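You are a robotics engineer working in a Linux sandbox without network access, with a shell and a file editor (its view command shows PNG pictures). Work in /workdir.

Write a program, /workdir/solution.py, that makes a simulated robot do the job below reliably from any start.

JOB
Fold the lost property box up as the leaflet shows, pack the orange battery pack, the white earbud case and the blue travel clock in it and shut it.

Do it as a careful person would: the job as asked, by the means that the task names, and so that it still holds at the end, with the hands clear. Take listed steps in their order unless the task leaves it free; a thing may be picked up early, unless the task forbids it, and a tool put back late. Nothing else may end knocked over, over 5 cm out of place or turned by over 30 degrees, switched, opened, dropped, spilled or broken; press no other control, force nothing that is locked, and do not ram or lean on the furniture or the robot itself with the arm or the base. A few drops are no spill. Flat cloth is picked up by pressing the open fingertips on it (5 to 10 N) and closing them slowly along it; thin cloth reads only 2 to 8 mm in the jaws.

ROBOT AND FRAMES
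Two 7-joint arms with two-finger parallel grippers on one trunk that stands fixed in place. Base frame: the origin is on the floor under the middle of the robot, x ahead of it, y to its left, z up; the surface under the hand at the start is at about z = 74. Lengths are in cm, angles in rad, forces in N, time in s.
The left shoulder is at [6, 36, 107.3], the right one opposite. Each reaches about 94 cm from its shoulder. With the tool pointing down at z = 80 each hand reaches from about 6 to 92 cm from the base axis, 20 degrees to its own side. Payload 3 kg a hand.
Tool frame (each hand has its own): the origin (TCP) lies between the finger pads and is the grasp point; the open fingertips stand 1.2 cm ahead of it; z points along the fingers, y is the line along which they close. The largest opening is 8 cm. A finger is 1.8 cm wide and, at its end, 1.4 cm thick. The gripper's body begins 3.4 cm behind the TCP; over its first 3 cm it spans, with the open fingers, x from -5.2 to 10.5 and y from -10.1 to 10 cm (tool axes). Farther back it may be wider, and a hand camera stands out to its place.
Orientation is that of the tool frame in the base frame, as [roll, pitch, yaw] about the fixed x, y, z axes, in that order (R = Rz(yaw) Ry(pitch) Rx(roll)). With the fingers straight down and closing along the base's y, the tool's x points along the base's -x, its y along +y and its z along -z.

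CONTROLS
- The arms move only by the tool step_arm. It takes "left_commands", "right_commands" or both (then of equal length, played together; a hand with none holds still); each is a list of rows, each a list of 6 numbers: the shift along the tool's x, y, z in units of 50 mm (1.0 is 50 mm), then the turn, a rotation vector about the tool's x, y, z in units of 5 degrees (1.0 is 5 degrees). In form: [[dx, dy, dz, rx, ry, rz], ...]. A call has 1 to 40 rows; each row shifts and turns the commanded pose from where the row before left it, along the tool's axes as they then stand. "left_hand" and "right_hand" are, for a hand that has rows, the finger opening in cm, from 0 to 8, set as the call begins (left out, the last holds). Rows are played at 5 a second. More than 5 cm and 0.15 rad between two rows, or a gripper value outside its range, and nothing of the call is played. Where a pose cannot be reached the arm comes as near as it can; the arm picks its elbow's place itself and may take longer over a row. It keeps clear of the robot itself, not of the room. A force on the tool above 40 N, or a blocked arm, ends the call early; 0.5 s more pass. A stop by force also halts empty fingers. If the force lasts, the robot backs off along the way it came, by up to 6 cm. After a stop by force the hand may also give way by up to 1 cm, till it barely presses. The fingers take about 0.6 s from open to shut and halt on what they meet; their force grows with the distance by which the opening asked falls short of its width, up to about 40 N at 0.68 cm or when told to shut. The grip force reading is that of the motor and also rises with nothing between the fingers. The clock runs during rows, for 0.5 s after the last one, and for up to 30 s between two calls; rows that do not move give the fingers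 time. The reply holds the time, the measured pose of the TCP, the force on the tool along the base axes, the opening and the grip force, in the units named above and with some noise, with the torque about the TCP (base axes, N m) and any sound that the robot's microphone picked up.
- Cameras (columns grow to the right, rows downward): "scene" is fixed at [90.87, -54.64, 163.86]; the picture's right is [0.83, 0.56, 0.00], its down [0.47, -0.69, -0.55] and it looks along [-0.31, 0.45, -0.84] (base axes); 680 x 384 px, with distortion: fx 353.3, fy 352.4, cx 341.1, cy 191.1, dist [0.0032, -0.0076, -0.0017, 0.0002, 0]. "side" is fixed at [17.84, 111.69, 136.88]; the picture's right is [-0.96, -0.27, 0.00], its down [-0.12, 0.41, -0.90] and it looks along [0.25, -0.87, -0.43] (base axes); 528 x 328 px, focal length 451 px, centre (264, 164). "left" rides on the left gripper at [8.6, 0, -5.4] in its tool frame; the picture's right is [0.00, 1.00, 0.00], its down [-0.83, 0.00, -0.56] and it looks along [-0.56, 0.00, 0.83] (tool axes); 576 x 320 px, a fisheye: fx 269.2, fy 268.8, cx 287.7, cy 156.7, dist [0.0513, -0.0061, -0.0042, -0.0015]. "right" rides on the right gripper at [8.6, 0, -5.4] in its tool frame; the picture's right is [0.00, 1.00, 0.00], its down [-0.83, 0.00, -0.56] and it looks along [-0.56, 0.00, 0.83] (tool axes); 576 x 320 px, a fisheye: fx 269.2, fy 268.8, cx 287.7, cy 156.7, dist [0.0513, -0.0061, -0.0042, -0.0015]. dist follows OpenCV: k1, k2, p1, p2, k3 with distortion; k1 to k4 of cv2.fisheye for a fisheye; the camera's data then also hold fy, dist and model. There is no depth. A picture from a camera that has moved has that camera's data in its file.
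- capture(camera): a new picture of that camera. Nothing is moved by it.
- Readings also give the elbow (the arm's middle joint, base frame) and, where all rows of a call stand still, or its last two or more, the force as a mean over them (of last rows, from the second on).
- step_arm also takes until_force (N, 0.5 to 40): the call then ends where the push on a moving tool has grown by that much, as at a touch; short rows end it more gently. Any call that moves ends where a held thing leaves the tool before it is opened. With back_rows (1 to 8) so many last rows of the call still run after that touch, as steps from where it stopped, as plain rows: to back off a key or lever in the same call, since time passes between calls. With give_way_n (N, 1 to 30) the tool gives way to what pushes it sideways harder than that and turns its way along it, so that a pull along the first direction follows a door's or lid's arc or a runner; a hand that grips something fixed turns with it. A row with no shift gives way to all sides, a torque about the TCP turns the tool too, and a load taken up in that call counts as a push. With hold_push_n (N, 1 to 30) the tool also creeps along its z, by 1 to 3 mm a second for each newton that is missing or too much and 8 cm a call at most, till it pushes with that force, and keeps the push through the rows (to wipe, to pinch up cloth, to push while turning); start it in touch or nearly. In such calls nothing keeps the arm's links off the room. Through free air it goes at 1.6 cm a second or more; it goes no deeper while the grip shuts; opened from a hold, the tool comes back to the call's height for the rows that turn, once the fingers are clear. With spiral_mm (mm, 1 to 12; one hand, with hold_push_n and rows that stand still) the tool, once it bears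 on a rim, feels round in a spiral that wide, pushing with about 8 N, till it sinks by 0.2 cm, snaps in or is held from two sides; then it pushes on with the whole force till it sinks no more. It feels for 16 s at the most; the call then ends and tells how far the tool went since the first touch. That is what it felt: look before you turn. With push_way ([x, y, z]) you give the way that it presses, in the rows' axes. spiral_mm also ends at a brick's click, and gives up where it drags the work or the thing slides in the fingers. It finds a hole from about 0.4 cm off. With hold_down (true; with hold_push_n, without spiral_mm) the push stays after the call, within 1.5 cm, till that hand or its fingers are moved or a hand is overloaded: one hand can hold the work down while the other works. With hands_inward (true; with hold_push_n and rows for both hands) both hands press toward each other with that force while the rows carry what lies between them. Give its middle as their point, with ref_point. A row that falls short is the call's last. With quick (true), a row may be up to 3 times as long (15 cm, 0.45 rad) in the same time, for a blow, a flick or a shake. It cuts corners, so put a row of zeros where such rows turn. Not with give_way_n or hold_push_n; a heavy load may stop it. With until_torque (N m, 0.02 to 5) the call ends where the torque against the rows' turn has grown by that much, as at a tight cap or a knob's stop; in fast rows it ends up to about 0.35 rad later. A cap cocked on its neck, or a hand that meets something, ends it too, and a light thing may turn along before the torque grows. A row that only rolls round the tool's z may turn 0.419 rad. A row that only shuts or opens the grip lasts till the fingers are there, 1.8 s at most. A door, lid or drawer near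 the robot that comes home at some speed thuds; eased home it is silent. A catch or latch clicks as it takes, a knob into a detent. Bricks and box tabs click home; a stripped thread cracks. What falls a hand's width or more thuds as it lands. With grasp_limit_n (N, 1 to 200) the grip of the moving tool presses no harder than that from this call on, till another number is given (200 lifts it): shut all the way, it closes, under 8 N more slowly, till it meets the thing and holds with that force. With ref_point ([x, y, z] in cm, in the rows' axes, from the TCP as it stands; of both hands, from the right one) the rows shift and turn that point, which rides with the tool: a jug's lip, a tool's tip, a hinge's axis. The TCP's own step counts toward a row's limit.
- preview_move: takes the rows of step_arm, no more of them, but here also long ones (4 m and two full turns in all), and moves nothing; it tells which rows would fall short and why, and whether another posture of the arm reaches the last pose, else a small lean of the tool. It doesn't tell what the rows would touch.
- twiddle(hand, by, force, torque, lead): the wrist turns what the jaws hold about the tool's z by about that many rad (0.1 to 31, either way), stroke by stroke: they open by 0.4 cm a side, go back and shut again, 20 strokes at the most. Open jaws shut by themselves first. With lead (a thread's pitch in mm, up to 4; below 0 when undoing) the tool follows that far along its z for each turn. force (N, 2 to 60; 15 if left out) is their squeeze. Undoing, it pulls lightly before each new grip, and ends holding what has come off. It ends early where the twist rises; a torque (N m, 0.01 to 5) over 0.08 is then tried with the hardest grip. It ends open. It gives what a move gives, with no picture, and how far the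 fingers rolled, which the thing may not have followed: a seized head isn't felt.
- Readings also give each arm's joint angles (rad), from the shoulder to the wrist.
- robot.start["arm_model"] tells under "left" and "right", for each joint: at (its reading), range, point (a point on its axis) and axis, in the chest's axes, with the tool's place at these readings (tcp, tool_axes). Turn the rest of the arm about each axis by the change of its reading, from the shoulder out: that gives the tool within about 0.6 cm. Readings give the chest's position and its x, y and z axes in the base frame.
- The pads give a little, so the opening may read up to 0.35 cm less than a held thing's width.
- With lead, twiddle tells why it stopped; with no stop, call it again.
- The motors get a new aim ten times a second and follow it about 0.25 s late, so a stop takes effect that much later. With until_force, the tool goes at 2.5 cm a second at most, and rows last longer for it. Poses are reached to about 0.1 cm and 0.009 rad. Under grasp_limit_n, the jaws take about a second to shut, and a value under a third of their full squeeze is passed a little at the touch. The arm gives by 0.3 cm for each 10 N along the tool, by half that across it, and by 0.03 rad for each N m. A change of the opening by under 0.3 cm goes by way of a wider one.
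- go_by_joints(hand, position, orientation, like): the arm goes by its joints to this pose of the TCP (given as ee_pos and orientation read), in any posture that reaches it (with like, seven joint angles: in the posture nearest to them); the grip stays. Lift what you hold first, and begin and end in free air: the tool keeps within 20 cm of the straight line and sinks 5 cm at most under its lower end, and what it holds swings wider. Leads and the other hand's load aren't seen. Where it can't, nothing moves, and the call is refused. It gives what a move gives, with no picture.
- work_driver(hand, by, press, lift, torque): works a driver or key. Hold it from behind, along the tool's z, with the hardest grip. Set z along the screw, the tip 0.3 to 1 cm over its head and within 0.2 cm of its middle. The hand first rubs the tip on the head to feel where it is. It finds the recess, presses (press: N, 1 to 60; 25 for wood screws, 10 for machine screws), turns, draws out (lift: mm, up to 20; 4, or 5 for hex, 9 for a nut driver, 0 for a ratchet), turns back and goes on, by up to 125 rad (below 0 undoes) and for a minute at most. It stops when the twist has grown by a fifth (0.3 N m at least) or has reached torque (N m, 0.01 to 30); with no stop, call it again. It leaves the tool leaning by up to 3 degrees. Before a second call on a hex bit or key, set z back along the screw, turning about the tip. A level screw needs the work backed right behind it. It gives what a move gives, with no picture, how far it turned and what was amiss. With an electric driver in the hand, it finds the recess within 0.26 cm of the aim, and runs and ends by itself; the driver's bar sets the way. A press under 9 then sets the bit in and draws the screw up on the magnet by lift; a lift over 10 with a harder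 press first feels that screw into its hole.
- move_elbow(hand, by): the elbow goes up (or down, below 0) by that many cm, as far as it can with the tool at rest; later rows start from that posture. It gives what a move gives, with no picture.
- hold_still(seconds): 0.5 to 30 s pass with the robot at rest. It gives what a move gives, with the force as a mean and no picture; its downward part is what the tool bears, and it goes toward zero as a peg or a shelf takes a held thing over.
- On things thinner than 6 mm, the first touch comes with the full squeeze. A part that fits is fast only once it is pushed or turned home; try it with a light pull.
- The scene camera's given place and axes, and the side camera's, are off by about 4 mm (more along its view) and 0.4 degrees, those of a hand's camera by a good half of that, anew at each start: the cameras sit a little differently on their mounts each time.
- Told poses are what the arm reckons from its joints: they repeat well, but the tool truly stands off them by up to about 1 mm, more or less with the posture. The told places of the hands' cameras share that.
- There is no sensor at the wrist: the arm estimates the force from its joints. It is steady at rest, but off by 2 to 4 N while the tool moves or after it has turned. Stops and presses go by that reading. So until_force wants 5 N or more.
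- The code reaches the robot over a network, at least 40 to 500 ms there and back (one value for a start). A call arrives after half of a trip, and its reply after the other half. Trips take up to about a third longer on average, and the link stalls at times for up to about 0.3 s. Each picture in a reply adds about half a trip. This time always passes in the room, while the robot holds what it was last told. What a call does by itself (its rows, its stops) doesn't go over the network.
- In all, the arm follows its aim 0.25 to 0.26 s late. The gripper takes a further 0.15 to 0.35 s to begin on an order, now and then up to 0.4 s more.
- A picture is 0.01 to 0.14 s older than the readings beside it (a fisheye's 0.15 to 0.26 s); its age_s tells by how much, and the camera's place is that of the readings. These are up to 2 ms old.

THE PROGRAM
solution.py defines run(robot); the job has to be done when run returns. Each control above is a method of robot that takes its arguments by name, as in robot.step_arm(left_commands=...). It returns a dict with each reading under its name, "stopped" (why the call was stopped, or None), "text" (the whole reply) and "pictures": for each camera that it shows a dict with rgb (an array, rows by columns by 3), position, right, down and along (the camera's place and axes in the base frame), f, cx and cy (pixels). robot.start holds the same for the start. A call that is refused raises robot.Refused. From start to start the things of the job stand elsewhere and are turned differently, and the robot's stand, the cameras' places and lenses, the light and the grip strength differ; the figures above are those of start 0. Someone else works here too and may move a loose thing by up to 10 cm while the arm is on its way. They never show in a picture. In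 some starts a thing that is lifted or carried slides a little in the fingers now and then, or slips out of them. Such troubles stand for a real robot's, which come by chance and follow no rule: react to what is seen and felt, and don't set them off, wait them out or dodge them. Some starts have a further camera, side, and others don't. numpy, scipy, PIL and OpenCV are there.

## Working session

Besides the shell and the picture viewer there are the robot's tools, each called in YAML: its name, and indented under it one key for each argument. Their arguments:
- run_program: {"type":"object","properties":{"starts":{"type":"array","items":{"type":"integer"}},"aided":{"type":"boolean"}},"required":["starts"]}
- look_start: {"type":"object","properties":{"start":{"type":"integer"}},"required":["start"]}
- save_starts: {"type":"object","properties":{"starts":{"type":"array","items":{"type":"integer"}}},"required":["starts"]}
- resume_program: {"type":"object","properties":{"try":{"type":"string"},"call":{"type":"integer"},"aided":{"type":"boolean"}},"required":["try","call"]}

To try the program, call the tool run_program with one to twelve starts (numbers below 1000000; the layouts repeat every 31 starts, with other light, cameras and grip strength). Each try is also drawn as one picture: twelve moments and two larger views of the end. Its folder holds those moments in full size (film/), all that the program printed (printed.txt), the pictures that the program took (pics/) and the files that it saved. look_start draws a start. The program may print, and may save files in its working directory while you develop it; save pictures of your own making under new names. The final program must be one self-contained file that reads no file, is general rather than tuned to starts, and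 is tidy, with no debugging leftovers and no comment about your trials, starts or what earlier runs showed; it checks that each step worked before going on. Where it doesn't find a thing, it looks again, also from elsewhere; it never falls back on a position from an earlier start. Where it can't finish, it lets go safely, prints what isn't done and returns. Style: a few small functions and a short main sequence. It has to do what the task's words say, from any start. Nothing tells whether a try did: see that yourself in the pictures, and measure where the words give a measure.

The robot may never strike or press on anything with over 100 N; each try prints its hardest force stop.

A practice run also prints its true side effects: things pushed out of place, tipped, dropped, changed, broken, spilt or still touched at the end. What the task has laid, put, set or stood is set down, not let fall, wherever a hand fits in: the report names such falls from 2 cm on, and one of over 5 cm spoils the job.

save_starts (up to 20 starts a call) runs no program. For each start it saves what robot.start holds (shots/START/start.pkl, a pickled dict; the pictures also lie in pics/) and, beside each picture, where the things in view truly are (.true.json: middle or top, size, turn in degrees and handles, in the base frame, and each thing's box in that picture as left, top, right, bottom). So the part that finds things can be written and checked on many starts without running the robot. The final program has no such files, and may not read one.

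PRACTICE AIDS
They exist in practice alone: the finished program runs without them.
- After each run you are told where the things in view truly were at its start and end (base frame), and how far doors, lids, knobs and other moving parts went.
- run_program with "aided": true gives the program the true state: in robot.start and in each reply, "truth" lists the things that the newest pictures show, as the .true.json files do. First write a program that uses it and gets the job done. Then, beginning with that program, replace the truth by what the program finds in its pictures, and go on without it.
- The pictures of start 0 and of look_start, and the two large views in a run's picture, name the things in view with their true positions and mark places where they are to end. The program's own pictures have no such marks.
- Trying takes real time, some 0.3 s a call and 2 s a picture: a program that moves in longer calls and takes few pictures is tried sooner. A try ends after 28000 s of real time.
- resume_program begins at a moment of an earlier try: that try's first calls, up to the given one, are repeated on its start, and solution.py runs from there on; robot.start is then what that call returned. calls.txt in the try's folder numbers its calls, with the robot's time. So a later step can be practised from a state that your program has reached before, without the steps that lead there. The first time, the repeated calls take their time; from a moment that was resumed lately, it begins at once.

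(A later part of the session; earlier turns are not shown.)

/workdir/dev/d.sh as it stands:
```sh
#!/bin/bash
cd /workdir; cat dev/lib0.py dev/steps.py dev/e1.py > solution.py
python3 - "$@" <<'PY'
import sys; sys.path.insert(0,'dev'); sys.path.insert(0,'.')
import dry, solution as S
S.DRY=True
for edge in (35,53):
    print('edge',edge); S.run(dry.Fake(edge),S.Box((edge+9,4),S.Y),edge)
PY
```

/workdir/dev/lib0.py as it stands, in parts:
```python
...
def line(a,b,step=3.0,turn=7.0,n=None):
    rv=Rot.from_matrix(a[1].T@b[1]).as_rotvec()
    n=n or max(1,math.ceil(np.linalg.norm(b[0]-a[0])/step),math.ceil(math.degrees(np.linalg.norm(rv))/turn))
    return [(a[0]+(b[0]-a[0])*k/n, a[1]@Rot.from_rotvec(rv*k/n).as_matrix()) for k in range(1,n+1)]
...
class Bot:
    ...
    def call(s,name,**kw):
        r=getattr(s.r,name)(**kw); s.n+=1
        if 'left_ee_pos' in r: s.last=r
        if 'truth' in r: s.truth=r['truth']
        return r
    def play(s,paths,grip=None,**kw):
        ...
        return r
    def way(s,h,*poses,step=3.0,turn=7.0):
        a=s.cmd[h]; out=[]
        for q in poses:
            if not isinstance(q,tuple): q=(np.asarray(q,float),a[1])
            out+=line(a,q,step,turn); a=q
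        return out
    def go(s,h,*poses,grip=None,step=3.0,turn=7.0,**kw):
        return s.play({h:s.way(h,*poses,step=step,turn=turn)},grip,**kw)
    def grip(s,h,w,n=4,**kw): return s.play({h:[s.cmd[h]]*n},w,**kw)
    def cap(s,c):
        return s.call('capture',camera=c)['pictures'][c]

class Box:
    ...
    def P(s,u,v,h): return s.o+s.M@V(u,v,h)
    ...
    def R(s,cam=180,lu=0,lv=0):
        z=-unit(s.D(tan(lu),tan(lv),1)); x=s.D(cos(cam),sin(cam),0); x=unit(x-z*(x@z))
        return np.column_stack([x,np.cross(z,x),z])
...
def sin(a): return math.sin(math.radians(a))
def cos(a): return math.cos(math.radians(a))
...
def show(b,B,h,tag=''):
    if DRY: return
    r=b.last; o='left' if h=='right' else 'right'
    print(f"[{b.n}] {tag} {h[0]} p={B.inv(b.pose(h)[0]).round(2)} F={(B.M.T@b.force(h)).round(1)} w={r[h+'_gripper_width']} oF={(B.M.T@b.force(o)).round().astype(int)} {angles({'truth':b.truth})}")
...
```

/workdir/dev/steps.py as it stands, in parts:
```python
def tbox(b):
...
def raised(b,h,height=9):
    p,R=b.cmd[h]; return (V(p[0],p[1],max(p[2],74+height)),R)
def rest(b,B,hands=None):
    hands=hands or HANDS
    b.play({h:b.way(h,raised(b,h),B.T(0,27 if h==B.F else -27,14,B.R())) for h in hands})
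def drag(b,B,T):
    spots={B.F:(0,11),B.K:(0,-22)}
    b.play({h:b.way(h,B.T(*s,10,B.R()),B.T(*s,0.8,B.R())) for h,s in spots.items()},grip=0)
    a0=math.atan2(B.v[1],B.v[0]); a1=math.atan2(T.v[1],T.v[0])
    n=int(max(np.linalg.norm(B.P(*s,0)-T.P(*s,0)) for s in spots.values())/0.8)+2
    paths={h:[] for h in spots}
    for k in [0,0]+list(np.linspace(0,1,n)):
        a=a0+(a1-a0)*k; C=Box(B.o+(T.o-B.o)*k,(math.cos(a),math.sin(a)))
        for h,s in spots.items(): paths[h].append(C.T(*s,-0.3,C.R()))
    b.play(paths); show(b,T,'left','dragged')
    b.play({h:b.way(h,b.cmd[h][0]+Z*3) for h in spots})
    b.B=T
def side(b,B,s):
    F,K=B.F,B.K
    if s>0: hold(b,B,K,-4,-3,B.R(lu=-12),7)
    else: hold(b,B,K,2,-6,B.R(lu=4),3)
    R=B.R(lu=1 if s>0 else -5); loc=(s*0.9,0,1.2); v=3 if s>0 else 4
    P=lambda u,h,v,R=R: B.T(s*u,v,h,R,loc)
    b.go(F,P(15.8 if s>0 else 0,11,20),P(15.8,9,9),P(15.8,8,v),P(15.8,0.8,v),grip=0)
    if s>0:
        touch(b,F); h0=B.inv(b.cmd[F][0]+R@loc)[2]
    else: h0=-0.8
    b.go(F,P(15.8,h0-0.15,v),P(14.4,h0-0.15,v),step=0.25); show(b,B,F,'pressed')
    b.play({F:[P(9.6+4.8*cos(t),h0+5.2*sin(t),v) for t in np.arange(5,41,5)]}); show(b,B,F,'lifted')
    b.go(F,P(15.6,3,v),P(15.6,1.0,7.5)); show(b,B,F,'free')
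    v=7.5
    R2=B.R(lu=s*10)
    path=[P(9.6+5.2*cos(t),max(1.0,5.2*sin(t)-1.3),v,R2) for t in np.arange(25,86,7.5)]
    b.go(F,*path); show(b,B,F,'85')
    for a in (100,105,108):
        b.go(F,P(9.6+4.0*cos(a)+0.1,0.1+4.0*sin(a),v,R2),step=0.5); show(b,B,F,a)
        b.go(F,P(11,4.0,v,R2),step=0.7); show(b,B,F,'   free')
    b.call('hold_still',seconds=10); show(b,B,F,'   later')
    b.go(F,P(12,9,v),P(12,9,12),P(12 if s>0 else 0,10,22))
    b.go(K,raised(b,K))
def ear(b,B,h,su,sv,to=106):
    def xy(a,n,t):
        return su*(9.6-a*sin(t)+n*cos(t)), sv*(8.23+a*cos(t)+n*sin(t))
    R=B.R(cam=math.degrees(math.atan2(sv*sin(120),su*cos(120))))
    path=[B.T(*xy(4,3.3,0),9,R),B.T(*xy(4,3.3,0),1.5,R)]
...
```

```bash
cd /workdir
python3 - <<'EOF'
s=open('dev/lib0.py').read()
a=s.index("    def way("); e=s.index("    def go(")
s=s[:a]+'''    def way(s,h,*poses,step=3.0,turn=7.0):
        a=s.cmd[h]; out=[]
        for q in poses:
            if not isinstance(q,tuple): q=(np.asarray(q,float),a[1])
            seg=line(a,q,step,turn)
            prev=seg[-2] if len(seg)>1 else a
            if np.linalg.norm(prev[0]-q[0])>1.2:
                f=line(prev,q,n=10); seg=seg[:-1]+[f[5],f[8],f[9]]
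            out+=seg; a=q
        return out
'''+s[e:]
open('dev/lib0.py','w').write(s)
s=open('dev/steps.py').read()
s=s.replace("""    for k in [0,0]+list(np.linspace(0,1,n)):""","""    b.play({h:b.way(h,B.T(*s,-0.3,B.R()),step=0.2) for h,s in spots.items()})
    for k in list(np.linspace(0,1,n)):""")
a=s.index("    v=7.5\n"); e=s.index("def ear")
s=s[:a]+'''    v=7.5
    R2=B.R(lu=s*10)
    path=[P(9.6+5.2*cos(t),max(1.0,5.2*sin(t)-1.3),v,R2) for t in np.arange(25,86,7.5)]
    b.go(F,*path)
    for a,wait in plan:
        b.go(F,P(9.8,4.0,v,R2),*[P(9.6+4.0*cos(t)+0.1*sin(t),0.1+4.0*sin(t)-0.1*cos(t),v,R2) for t in list(range(90,a,10))+[a]],step=1.0)
        if wait: b.call('hold_still',seconds=wait)
        show(b,B,F,f'{a} {wait}s')
        b.go(F,*[P(9.6+4.0*cos(t)+0.1*sin(t),0.1+4.0*sin(t)-0.1*cos(t),v,R2) for t in range(a,89,-15)],P(15.5,2.2,v,R2),step=1.5); show(b,B,F,'   free')
    b.call('hold_still',seconds=20); show(b,B,F,'   later')
    b.go(F,P(15.5,9,v),P(12,9,12),P(12 if s>0 else 0,10,22))
    b.go(K,raised(b,K))
'''+s[e:]
s=s.replace("def side(b,B,s):","def side(b,B,s,plan):")
open('dev/steps.py','w').write(s)
EOF
cat > dev/e1.py <<'EOF'
def run(robot,B=None,edge=36):
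    b=Bot(robot); b.B=B; B=tbox(b)
    T=Box((edge+9,0.45*(edge-35)*np.sign(B.v[1])),Y*np.sign(B.v[1]))
    for i in range(3):
        drag(b,B,T); B=tbox(b)
    rest(b,B)
    side(b,B,-1,[(100,0),(100,0),(100,5),(100,25)]); B=tbox(b)
    side(b,B,1,[(120,0),(135,0),(150,0),(165,0),(175,0),(175,10)]); B=tbox(b)
EOF
dev/d.sh
```

```text
edge 35
DRY[17] run:181 side:144 lim=0.11('left', 12, 'q4=2.93')/23
DRY[46] run:182 side:156 clear=0.67(11,)/12
DRY[47] run:182 side:159 clear=0.67(0,)/11
DRY[48] run:182 side:156 clear=-0.14(12,)/13
DRY[49] run:182 side:159 clear=-0.14(0,)/12
DRY[50] run:182 side:156 clear=-0.75(14,)/15
DRY[51] run:182 side:159 clear=-0.75(0,)/13
DRY[52] run:182 side:156 clear=-0.57(13,)/16
DRY[53] run:182 side:159 clear=-0.57(1,)/13
DRY[54] run:182 side:156 clear=-0.57(13,)/16
DRY[56] run:182 side:159 clear=-0.57(1,)/13
edge 53
DRY[46] run:182 side:156 clear=0.67(11,)/12
DRY[47] run:182 side:159 clear=0.67(0,)/11
DRY[48] run:182 side:156 clear=-0.14(12,)/13
DRY[49] run:182 side:159 clear=-0.14(0,)/12
DRY[50] run:182 side:156 clear=-0.75(14,)/15
DRY[51] run:182 side:159 clear=-0.75(0,)/13
DRY[52] run:182 side:156 clear=-0.57(13,)/16
DRY[53] run:182 side:159 clear=-0.57(1,)/13
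DRY[54] run:182 side:156 clear=-0.57(13,)/16
DRY[56] run:182 side:159 clear=-0.57(1,)/13
```

run_program:
  starts: [0]
  aided: true

```text
start 0: the program ran to its end; ended at 218 s after 59 calls; force stops 3, the hardest at 44 N; side effects: none; picture: runs/012_start0/film.png
truly, at the start (base frame, cm): lost property box middle [49.7, 7.9, 74.1], turned -168.0 degrees; orange battery pack middle [46.3, -35.9, 75.0], turned 118.0 degrees; lost property box inside top [49.7, 7.7, 74.2], turned -168.0 degrees; white earbud case middle [62.0, -49.9, 75.1], turned -145.0 degrees; blue travel clock middle [64.1, 34.8, 74.9], turned 67.0 degrees; lost property box front wall middle [47.4, 18.7, 74.1], turned to -0.0 degrees (shut 90.0, open 0.0); lost property box wall top middle [46.8, 21.5, 74.1], turned to -0.0 degrees (shut 90.0, open 0.0); lost property box inner wall middle [46.2, 24.2, 74.1], turned to -0.0 degrees (shut 90.0, open 0.0); lost property box left front ear middle [59.3, 21.3, 74.1], turned to -0.0 degrees (shut 90.0, open 0.0); lost property box right front ear middle [35.5, 16.2, 74.1], turned to -0.0 degrees (shut 90.0, open 0.0); lost property box left side middle [61.6, 10.4, 74.1], turned to 0.0 degrees (shut 90.0, open 0.0); lost property box right side middle [37.8, 5.3, 74.1], turned to 0.0 degrees (shut 90.0, open 0.0); lost property box lid flap middle [56.4, -23.5, 74.1], turned to 0.0 degrees (shut 90.0, open 0.0); lost property box back wall middle [52.0, -3.0, 74.1], turned to -0.0 degrees (shut 90.0, open 0.0); lost property box left back ear middle [63.9, -0.3, 74.1], turned to 0.0 degrees (shut 90.0, open 0.0); lost property box right back ear middle [40.1, -5.5, 74.1], turned to 0.0 degrees (shut 90.0, open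 0.0)
truly, at the end (base frame, cm): lost property box middle [45.5, 1.2, 74.1], turned -179.0 degrees; orange battery pack middle [45.9, -38.3, 75.0], turned 126.0 degrees; lost property box inside top [45.5, 1.1, 74.2], turned -179.0 degrees; white earbud case middle [62.0, -49.9, 75.1], turned -145.0 degrees; blue travel clock middle [64.1, 34.8, 74.9], turned 67.0 degrees; lost property box right side middle [34.4, 1.0, 76.2], turned to 53.9 degrees (shut 90.0, open 0.0); lost property box right back ear middle [34.7, -10.0, 76.2], turned to 0.1 degrees (shut 90.0, open 0.0); lost property box back wall middle [45.8, -9.9, 74.1], turned to -0.0 degrees (shut 90.0, open 0.0); lost property box left front ear middle [56.0, 12.3, 76.8], turned to -26.9 degrees (shut 90.0, open 0.0); lost property box left side middle [54.9, 1.4, 76.7], turned to 95.0 degrees (shut 90.0, open 0.0); lost property box right front ear middle [34.2, 12.1, 76.2], turned to 0.0 degrees (shut 90.0, open 0.0); lost property box front wall middle [45.3, 12.3, 74.1], turned to 0.2 degrees (shut 90.0, open 0.0); lost property box inner wall middle [45.2, 17.9, 74.2], turned to -0.0 degrees (shut 90.0, open 0.0); lost property box left back ear middle [56.8, -9.0, 76.8], turned to -37.2 degrees (shut 90.0, open 0.0); lost property box wall top middle [45.2, 15.1, 74.1], turned to 0.6 degrees (shut 90.0, open 0.0); lost property box lid middle [46.0, -20.6, 74.1], turned to 0.0 degrees (shut 90.0, open 0.0)
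truly, parts that move: lost property box front wall turns from 90 (shut) to 0 (open) degrees: -0 at the start, -0 to 0.2 on the way, 0.2 at the end; lost property box wall top turns from 90 (shut) to 0 (open) degrees: -0 at the start, -0 to 0.8 on the way, 0.6 at the end; lost property box inner wall turns from 90 (shut) to 0 (open) degrees: -0 at the start, -0 to -0 on the way, -0 at the end; lost property box left front ear turns from 90 (shut) to 0 (open) degrees: -0 at the start, -52.1 to 0.1 on the way, -26.9 at the end; lost property box right front ear turns from 90 (shut) to 0 (open) degrees: -0 at the start, -0 to 0.1 on the way, 0 at the end; lost property box left side turns from 90 (shut) to 0 (open) degrees: 0 at the start, 0 to 159.8 on the way, 95 at the end; lost property box right side turns from 90 (shut) to 0 (open) degrees: 0 at the start, -0.3 to 95 on the way, 53.9 at the end; lost property box lid flap turns from 90 (shut) to 0 (open) degrees: 0 at the start, 0 to 0.3 on the way, 0.3 at the end
[ 2 -3 20] S-=48 box=45.7,0.7,180
[27] 100 5s l p=[-10.03   7.51   5.06] F=[-1.6  1.5 -1. ] w=0.0 oF=[ 3 -2 19] S-=94 box=45.7,0.8,180
[28]    free l p=[-16.5    7.47   3.21] F=[-0.3 -0.3 -1.9] w=0.0 oF=[ 3 -1 19] S-=54 box=45.7,0.8,180
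[30] 100 25s l p=[-10.01   7.52   5.1 ] F=[-3.2 -0.4 -1.3] w=0.0 oF=[ 4 -1 18] S-=94 box=45.7,0.8,179
[31]    free l p=[-16.42   7.46   3.27] F=[-0.9  1.  -1.2] w=0.0 oF=[ 2  1 18] S-=54 box=45.7,0.8,179
[32]    later l p=[-16.41   7.46   3.26] F=[-1.   1.8 -1.3] w=0.0 oF=[ 2  1 18] S-=54 box=45.7,0.8,179
[40] pressed l p=[15.76  3.08  1.23] F=[9.  0.3 2.5] w=0.0 oF=[-3 -4 17] S-=54 box=45.7,0.8,180
[41] lifted l p=[14.39  3.09  4.65] F=[3.6 1.1 1.7] w=0.0 oF=[-3 -4 16] S+=40 S-=54 box=45.6,0.9,180
[42] free l p=[16.56  7.54  2.16] F=[-0.9  1.3  2.2] w=0.0 oF=[-3 -3 18] S+=14 S-=54 box=45.6,0.9,180
[44] 120 0s l p=[8.84 7.39 4.72] F=[2.2 0.5 3. ] w=0.0 oF=[-1 -2 17] S+=118 S-=54 box=45.6,0.9,180
[45]    free l p=[16.61  7.5   3.23] F=[-0.5  0.4  1.3] w=0.0 oF=[-2 -2 17] S+=59 S-=54 box=45.6,0.9,180
[46] 135 0s l p=[7.96 7.48 4.12] F=[-0.1 -0.8  1. ] w=0.0 oF=[-2 -1 18] S+=133 S-=54 box=45.6,1.0,180
[47]    free l p=[16.64  7.55  3.28] F=[-0.7 -0.   0.9] w=0.0 oF=[-3 -1 18] S+=68 S-=54 box=45.6,1.0,180
[48] 150 0s l p=[7.51 7.45 3.64] F=[4.8 1.2 7.6] w=0.0 oF=[-3  0 16] Eb+=-8 Ef+=-7 S+=143 S-=54 box=45.6,1.0,180
[49]    free l p=[16.61  7.5   3.29] F=[-1.3  0.1  0.5] w=0.0 oF=[-4  3 18] S+=74 S-=54 box=45.6,1.0,180
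[50] 165 0s l p=[7.19 7.47 3.25] F=[ 3.6  2.4 18.1] w=0.0 oF=[-2  0 17] Eb+=-24 Ef+=-22 S+=150 S-=54 box=45.6,1.0,180
[51]    free l p=[16.53  7.53  3.24] F=[-1.4 -1.1  0.7] w=0.0 oF=[-2  1 20] Eb+=-13 Ef+=-7 S+=81 S-=54 box=45.6,1.0,180
  !! short left [-0.3  0.  -1.3]
[52] 175 0s l p=[7.01 7.47 2.89] F=[ 0.2  3.2 26.4] w=0.0 oF=[ 1  0 17] Eb+=-43 Ef+=-38 S+=156 S-=54 box=45.6,1.0,180
  !![53] stopped in row 3 (left hand): the force on the tool passed its limit at 44 N (the readings are from after the stop); the commanded pose is now the measured one
[53]    free l p=[7.01 7.28 2.85] F=[0.2 1.7 6.9] w=0.0 oF=[2 3 4] Eb+=-54 Ef+=-51 S+=156 S-=54 box=45.6,1.1,-180
[55] 175 10s l p=[7.06 7.44 2.5 ] F=[ 1.2  2.6 26.8] w=0.0 oF=[1 2 3] Eb+=-68 Ef+=-52 S+=160 S-=54 box=45.6,1.2,-179
[56]    free l p=[16.51  7.48  2.88] F=[-0.3  0.9  2. ] w=0.0 oF=[ 0 -1  4] Eb+=-37 Ef+=-27 S+=95 S-=54 box=45.5,1.2,-179
[57]    later l p=[16.51  7.47  2.89] F=[0.8 1.2 1.8] w=0.0 oF=[1 1 5] Eb+=-37 Ef+=-27 S+=95 S-=54 box=45.5,1.2,-179
```

```bash
cd /workdir; ls; cat dev/lib0.py; cat dev/steps.py; cat dev/e1.py; cat dev/d.sh
```

```text
dev
pics
runs
shots
solution.py
start0
tmp
import numpy as np, cv2, math, time, pickle
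from scipy.spatial.transform import Rotation as Rot

def V(*a): return np.array(a, float)
def unit(v): v=np.asarray(v,float); return v/np.linalg.norm(v)
def rot(axis, deg): return Rot.from_rotvec(unit(axis)*math.radians(deg)).as_matrix()
X,Y,Z=np.eye(3)
DOWN=np.diag([-1.,1,-1])
def frame(z,y):
    z=unit(z); y=unit(y-z*np.dot(y,z)); return np.column_stack([np.cross(y,z),y,z])

np.set_printoptions(suppress=True,linewidth=200)
HANDS=('left','right'); DRY=False
def line(a,b,step=3.0,turn=7.0,n=None):
    rv=Rot.from_matrix(a[1].T@b[1]).as_rotvec()
    n=n or max(1,math.ceil(np.linalg.norm(b[0]-a[0])/step),math.ceil(math.degrees(np.linalg.norm(rv))/turn))
    return [(a[0]+(b[0]-a[0])*k/n, a[1]@Rot.from_rotvec(rv*k/n).as_matrix()) for k in range(1,n+1)]
def to_rows(start,path):
    p,R=start; out=[]
    for q,S in path:
        out.append([float(v) for v in np.r_[R.T@(q-p)/5, Rot.from_matrix(R.T@S).as_rotvec()/math.radians(5)]])
        p,R=q,S
    return out
class Bot:
    def __init__(s, robot):
        s.r=robot; s.last=robot.start; s.n=0; s.truth=robot.start.get('truth')
        if 'left_ee_pos' not in s.last: s.call('hold_still',seconds=0.5)
        s.cmd={h:s.pose(h) for h in HANDS}
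    def pose(s,h):
        return V(*s.last[h+'_ee_pos']), Rot.from_euler('xyz',s.last[h+'_orientation']).as_matrix()
    def force(s,h): return V(*s.last[h+'_wrist_force'])
    def call(s,name,**kw):
        r=getattr(s.r,name)(**kw); s.n+=1
        if 'left_ee_pos' in r: s.last=r
        if 'truth' in r: s.truth=r['truth']
        return r
    def play(s,paths,grip=None,**kw):
        n=max(len(p) for p in paths.values())
        paths={h:p+[p[-1]]*(n-len(p)) for h,p in paths.items()}
        for i in range(0,n,40):
            a={h+'_commands':to_rows(s.cmd[h],p[i:i+40]) for h,p in paths.items()}
            if grip is not None:
                for h in paths: a[h+'_hand']=grip[h] if isinstance(grip,dict) else grip
            r=s.call('step_arm',**a,**kw)
            extra=[l for l in r['text'].split('\n') if l and not l.startswith(('time','left_','right_','chest','left joints allow','right joints allow'))]
            extra=[l for l in extra if 'as much as was asked' not in l and 'stops so far' not in l]
            if extra: print(f'  !![{s.n}]',' | '.join(extra)[:330])
            bad=r['stopped'] or 'stopped' in r['text'] or 'hold_push_n' in kw or 'give_way_n' in kw
            for h,p in paths.items():
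                s.cmd[h]=p[i:i+40][-1]
                if bad or np.linalg.norm(s.cmd[h][0]-s.pose(h)[0])>1.3: 
                    if not bad: print('  !! short',h,(s.cmd[h][0]-s.pose(h)[0]).round(1))
                    s.cmd[h]=s.pose(h)
            if bad: break
        return r
    def way(s,h,*poses,step=3.0,turn=7.0):
        a=s.cmd[h]; out=[]
        for q in poses:
            if not isinstance(q,tuple): q=(np.asarray(q,float),a[1])
            seg=line(a,q,step,turn)
            prev=seg[-2] if len(seg)>1 else a
            if np.linalg.norm(prev[0]-q[0])>1.2:
                f=line(prev,q,n=10); seg=seg[:-1]+[f[5],f[8],f[9]]
            out+=seg; a=q
        return out
    def go(s,h,*poses,grip=None,step=3.0,turn=7.0,**kw):
        return s.play({h:s.way(h,*poses,step=step,turn=turn)},grip,**kw)
    def grip(s,h,w,n=4,**kw): return s.play({h:[s.cmd[h]]*n},w,**kw)
    def cap(s,c):
        return s.call('capture',camera=c)['pictures'][c]

class Box:
    def __init__(s,o,ev):
        s.o=V(o[0],o[1],74.0); s.v=unit(V(ev[0],ev[1],0)); s.u=np.cross(s.v,Z)*np.sign(s.v[1]); s.M=np.column_stack([s.u,s.v,Z])
        s.F,s.K=HANDS if s.v[1]>0 else HANDS[::-1]
    def P(s,u,v,h): return s.o+s.M@V(u,v,h)
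    def D(s,u,v,h): return s.M@V(u,v,h)
    def inv(s,p): return s.M.T@(np.asarray(p)-s.o)
    def R(s,cam=180,lu=0,lv=0):
        z=-unit(s.D(tan(lu),tan(lv),1)); x=s.D(cos(cam),sin(cam),0); x=unit(x-z*(x@z))
        return np.column_stack([x,np.cross(z,x),z])
    def T(s,u,v,h,R,loc=(0,0,1.2)): return (s.P(u,v,h)-R@V(*loc),R)
def sin(a): return math.sin(math.radians(a))
def cos(a): return math.cos(math.radians(a))
def tan(a): return math.tan(math.radians(a))
def true_box(truth):
    t={x['name']:x for x in truth}
    b=t['lost property box']; a=math.radians(b['yaw'])
    return Box(b['centre'],V(math.sin(a),-math.cos(a),0))
SHORT={'left side':'S+','right side':'S-','left front ear':'Ef+','right front ear':'Ef-','left back ear':'Eb+','right back ear':'Eb-','front wall':'FW','wall top':'WT','inner wall':'IW','back wall':'BW','lid':'LID','lid flap':'FL','left lid wing':'W+','right lid wing':'W-'}
def angles(r):
    out=[]
    for x in r.get('truth') or []:
        if 'now' in x and abs(x['now'])>1.5: out.append(f"{SHORT[x['name'][18:]]}={x['now']:.0f}")
        if x['name']=='lost property box': out.append(f"box={x['centre'][0]},{x['centre'][1]},{x['yaw']:.0f}"+(f",z{x['centre'][2]},t{x.get('tilt')}" if x.get('tilt') else ''))
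    return ' '.join(sorted(out))
def show(b,B,h,tag=''):
    if DRY: return
    r=b.last; o='left' if h=='right' else 'right'
    print(f"[{b.n}] {tag} {h[0]} p={B.inv(b.pose(h)[0]).round(2)} F={(B.M.T@b.force(h)).round(1)} w={r[h+'_gripper_width']} oF={(B.M.T@b.force(o)).round().astype(int)} {angles({'truth':b.truth})}")
def tip_pose(point,R,local):
    return (np.asarray(point)-R@np.asarray(local,float),R)
def tbox(b):
    if DRY: return b.B
    for c in (None,'scene','side'):
        if c: b.cap(c)
        t={x['name'][18:]:x for x in b.truth if x['name'].startswith('lost')}
        if '' in t: break
    c=V(*t['']['centre']); a=math.radians(t['']['yaw']); ev=V(math.sin(a),-math.cos(a),0)
    for n in ('lid','back wall'):
        if n in t: ev=c-V(*t[n]['pivot']) if n=='lid' else ev
    return Box(c,ev)
def still(b,h,n): return [b.cmd[h]]*n
def touch(b,h,depth=1.5,force=6):
    return b.go(h,b.cmd[h][0]-Z*depth,step=0.25,until_force=force)
def hold(b,B,h,u,v,R,w,force=18):
    b.go(h,B.T(u,v,8,R),grip=w)
    b.go(h,B.T(u,v,0.8,R))
    b.play({h:still(b,h,4)},hold_push_n=force,hold_down=True)
def raised(b,h,height=9):
    p,R=b.cmd[h]; return (V(p[0],p[1],max(p[2],74+height)),R)
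def rest(b,B,hands=None):
    hands=hands or HANDS
    b.play({h:b.way(h,raised(b,h),B.T(0,27 if h==B.F else -27,14,B.R())) for h in hands})
def drag(b,B,T):
    spots={B.F:(0,11),B.K:(0,-22)}
    b.play({h:b.way(h,B.T(*s,10,B.R()),B.T(*s,0.8,B.R())) for h,s in spots.items()},grip=0)
    a0=math.atan2(B.v[1],B.v[0]); a1=math.atan2(T.v[1],T.v[0])
    n=int(max(np.linalg.norm(B.P(*s,0)-T.P(*s,0)) for s in spots.values())/0.8)+2
    paths={h:[] for h in spots}
    b.play({h:b.way(h,B.T(*s,-0.3,B.R()),step=0.2) for h,s in spots.items()})
    for k in list(np.linspace(0,1,n)):
        a=a0+(a1-a0)*k; C=Box(B.o+(T.o-B.o)*k,(math.cos(a),math.sin(a)))
        for h,s in spots.items(): paths[h].append(C.T(*s,-0.3,C.R()))
    b.play(paths); show(b,T,'left','dragged')
    b.play({h:b.way(h,b.cmd[h][0]+Z*3) for h in spots})
    b.B=T
def side(b,B,s,plan):
    F,K=B.F,B.K
    if s>0: hold(b,B,K,-4,-3,B.R(lu=-12),7)
    else: hold(b,B,K,2,-6,B.R(lu=4),3)
    R=B.R(lu=1 if s>0 else -5); loc=(s*0.9,0,1.2); v=3 if s>0 else 4
    P=lambda u,h,v,R=R: B.T(s*u,v,h,R,loc)
    b.go(F,P(15.8 if s>0 else 0,11,20),P(15.8,9,9),P(15.8,8,v),P(15.8,0.8,v),grip=0)
    if s>0:
        touch(b,F); h0=B.inv(b.cmd[F][0]+R@loc)[2]
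    else: h0=-0.8
    b.go(F,P(15.8,h0-0.15,v),P(14.4,h0-0.15,v),step=0.25); show(b,B,F,'pressed')
    b.play({F:[P(9.6+4.8*cos(t),h0+5.2*sin(t),v) for t in np.arange(5,41,5)]}); show(b,B,F,'lifted')
    b.go(F,P(15.6,3,v),P(15.6,1.0,7.5)); show(b,B,F,'free')
    v=7.5
    R2=B.R(lu=s*10)
    path=[P(9.6+5.2*cos(t),max(1.0,5.2*sin(t)-1.3),v,R2) for t in np.arange(25,86,7.5)]
    b.go(F,*path)
    for a,wait in plan:
        b.go(F,P(9.8,4.0,v,R2),*[P(9.6+4.0*cos(t)+0.1*sin(t),0.1+4.0*sin(t)-0.1*cos(t),v,R2) for t in list(range(90,a,10))+[a]],step=1.0)
        if wait: b.call('hold_still',seconds=wait)
        show(b,B,F,f'{a} {wait}s')
        b.go(F,*[P(9.6+4.0*cos(t)+0.1*sin(t),0.1+4.0*sin(t)-0.1*cos(t),v,R2) for t in range(a,89,-15)],P(15.5,2.2,v,R2),step=1.5); show(b,B,F,'   free')
    b.call('hold_still',seconds=20); show(b,B,F,'   later')
    b.go(F,P(15.5,9,v),P(12,9,12),P(12 if s>0 else 0,10,22))
    b.go(K,raised(b,K))
def ear(b,B,h,su,sv,to=106):
    def xy(a,n,t):
        return su*(9.6-a*sin(t)+n*cos(t)), sv*(8.23+a*cos(t)+n*sin(t))
    R=B.R(cam=math.degrees(math.atan2(sv*sin(120),su*cos(120))))
    path=[B.T(*xy(4,3.3,0),9,R),B.T(*xy(4,3.3,0),1.5,R)]
    b.go(h,*path,grip=0)
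    path=[B.T(*xy(4+1.5*max(0,(t-60)/30),2.1-0.9*max(0,(t-60)/30),t),1.5,R) for t in range(0,91,10)]
    b.go(h,*path); show(b,B,h,'ear 90')
    for t in (100,104,108):
        b.go(h,B.T(*xy(5.7,1.05,t),1.5,R),step=0.5); show(b,B,h,f'ear {t}')
        b.go(h,B.T(*xy(5.7,1.05,80),1.5,R),step=1); show(b,B,h,'   free')
    b.go(h,raised(b,h))
def run(robot,B=None,edge=36):
    b=Bot(robot); b.B=B; B=tbox(b)
    T=Box((edge+9,0.45*(edge-35)*np.sign(B.v[1])),Y*np.sign(B.v[1]))
    for i in range(3):
        drag(b,B,T); B=tbox(b)
    rest(b,B)
    side(b,B,-1,[(100,0),(100,0),(100,5),(100,25)]); B=tbox(b)
    side(b,B,1,[(120,0),(135,0),(150,0),(165,0),(175,0),(175,10)]); B=tbox(b)
#!/bin/bash
cd /workdir; cat dev/lib0.py dev/steps.py dev/e1.py > solution.py
python3 - "$@" <<'PY'
import sys; sys.path.insert(0,'dev'); sys.path.insert(0,'.')
import dry, solution as S
S.DRY=True
for edge in (35,53):
    print('edge',edge); S.run(dry.Fake(edge),S.Box((edge+9,4),S.Y),edge)
PY
```

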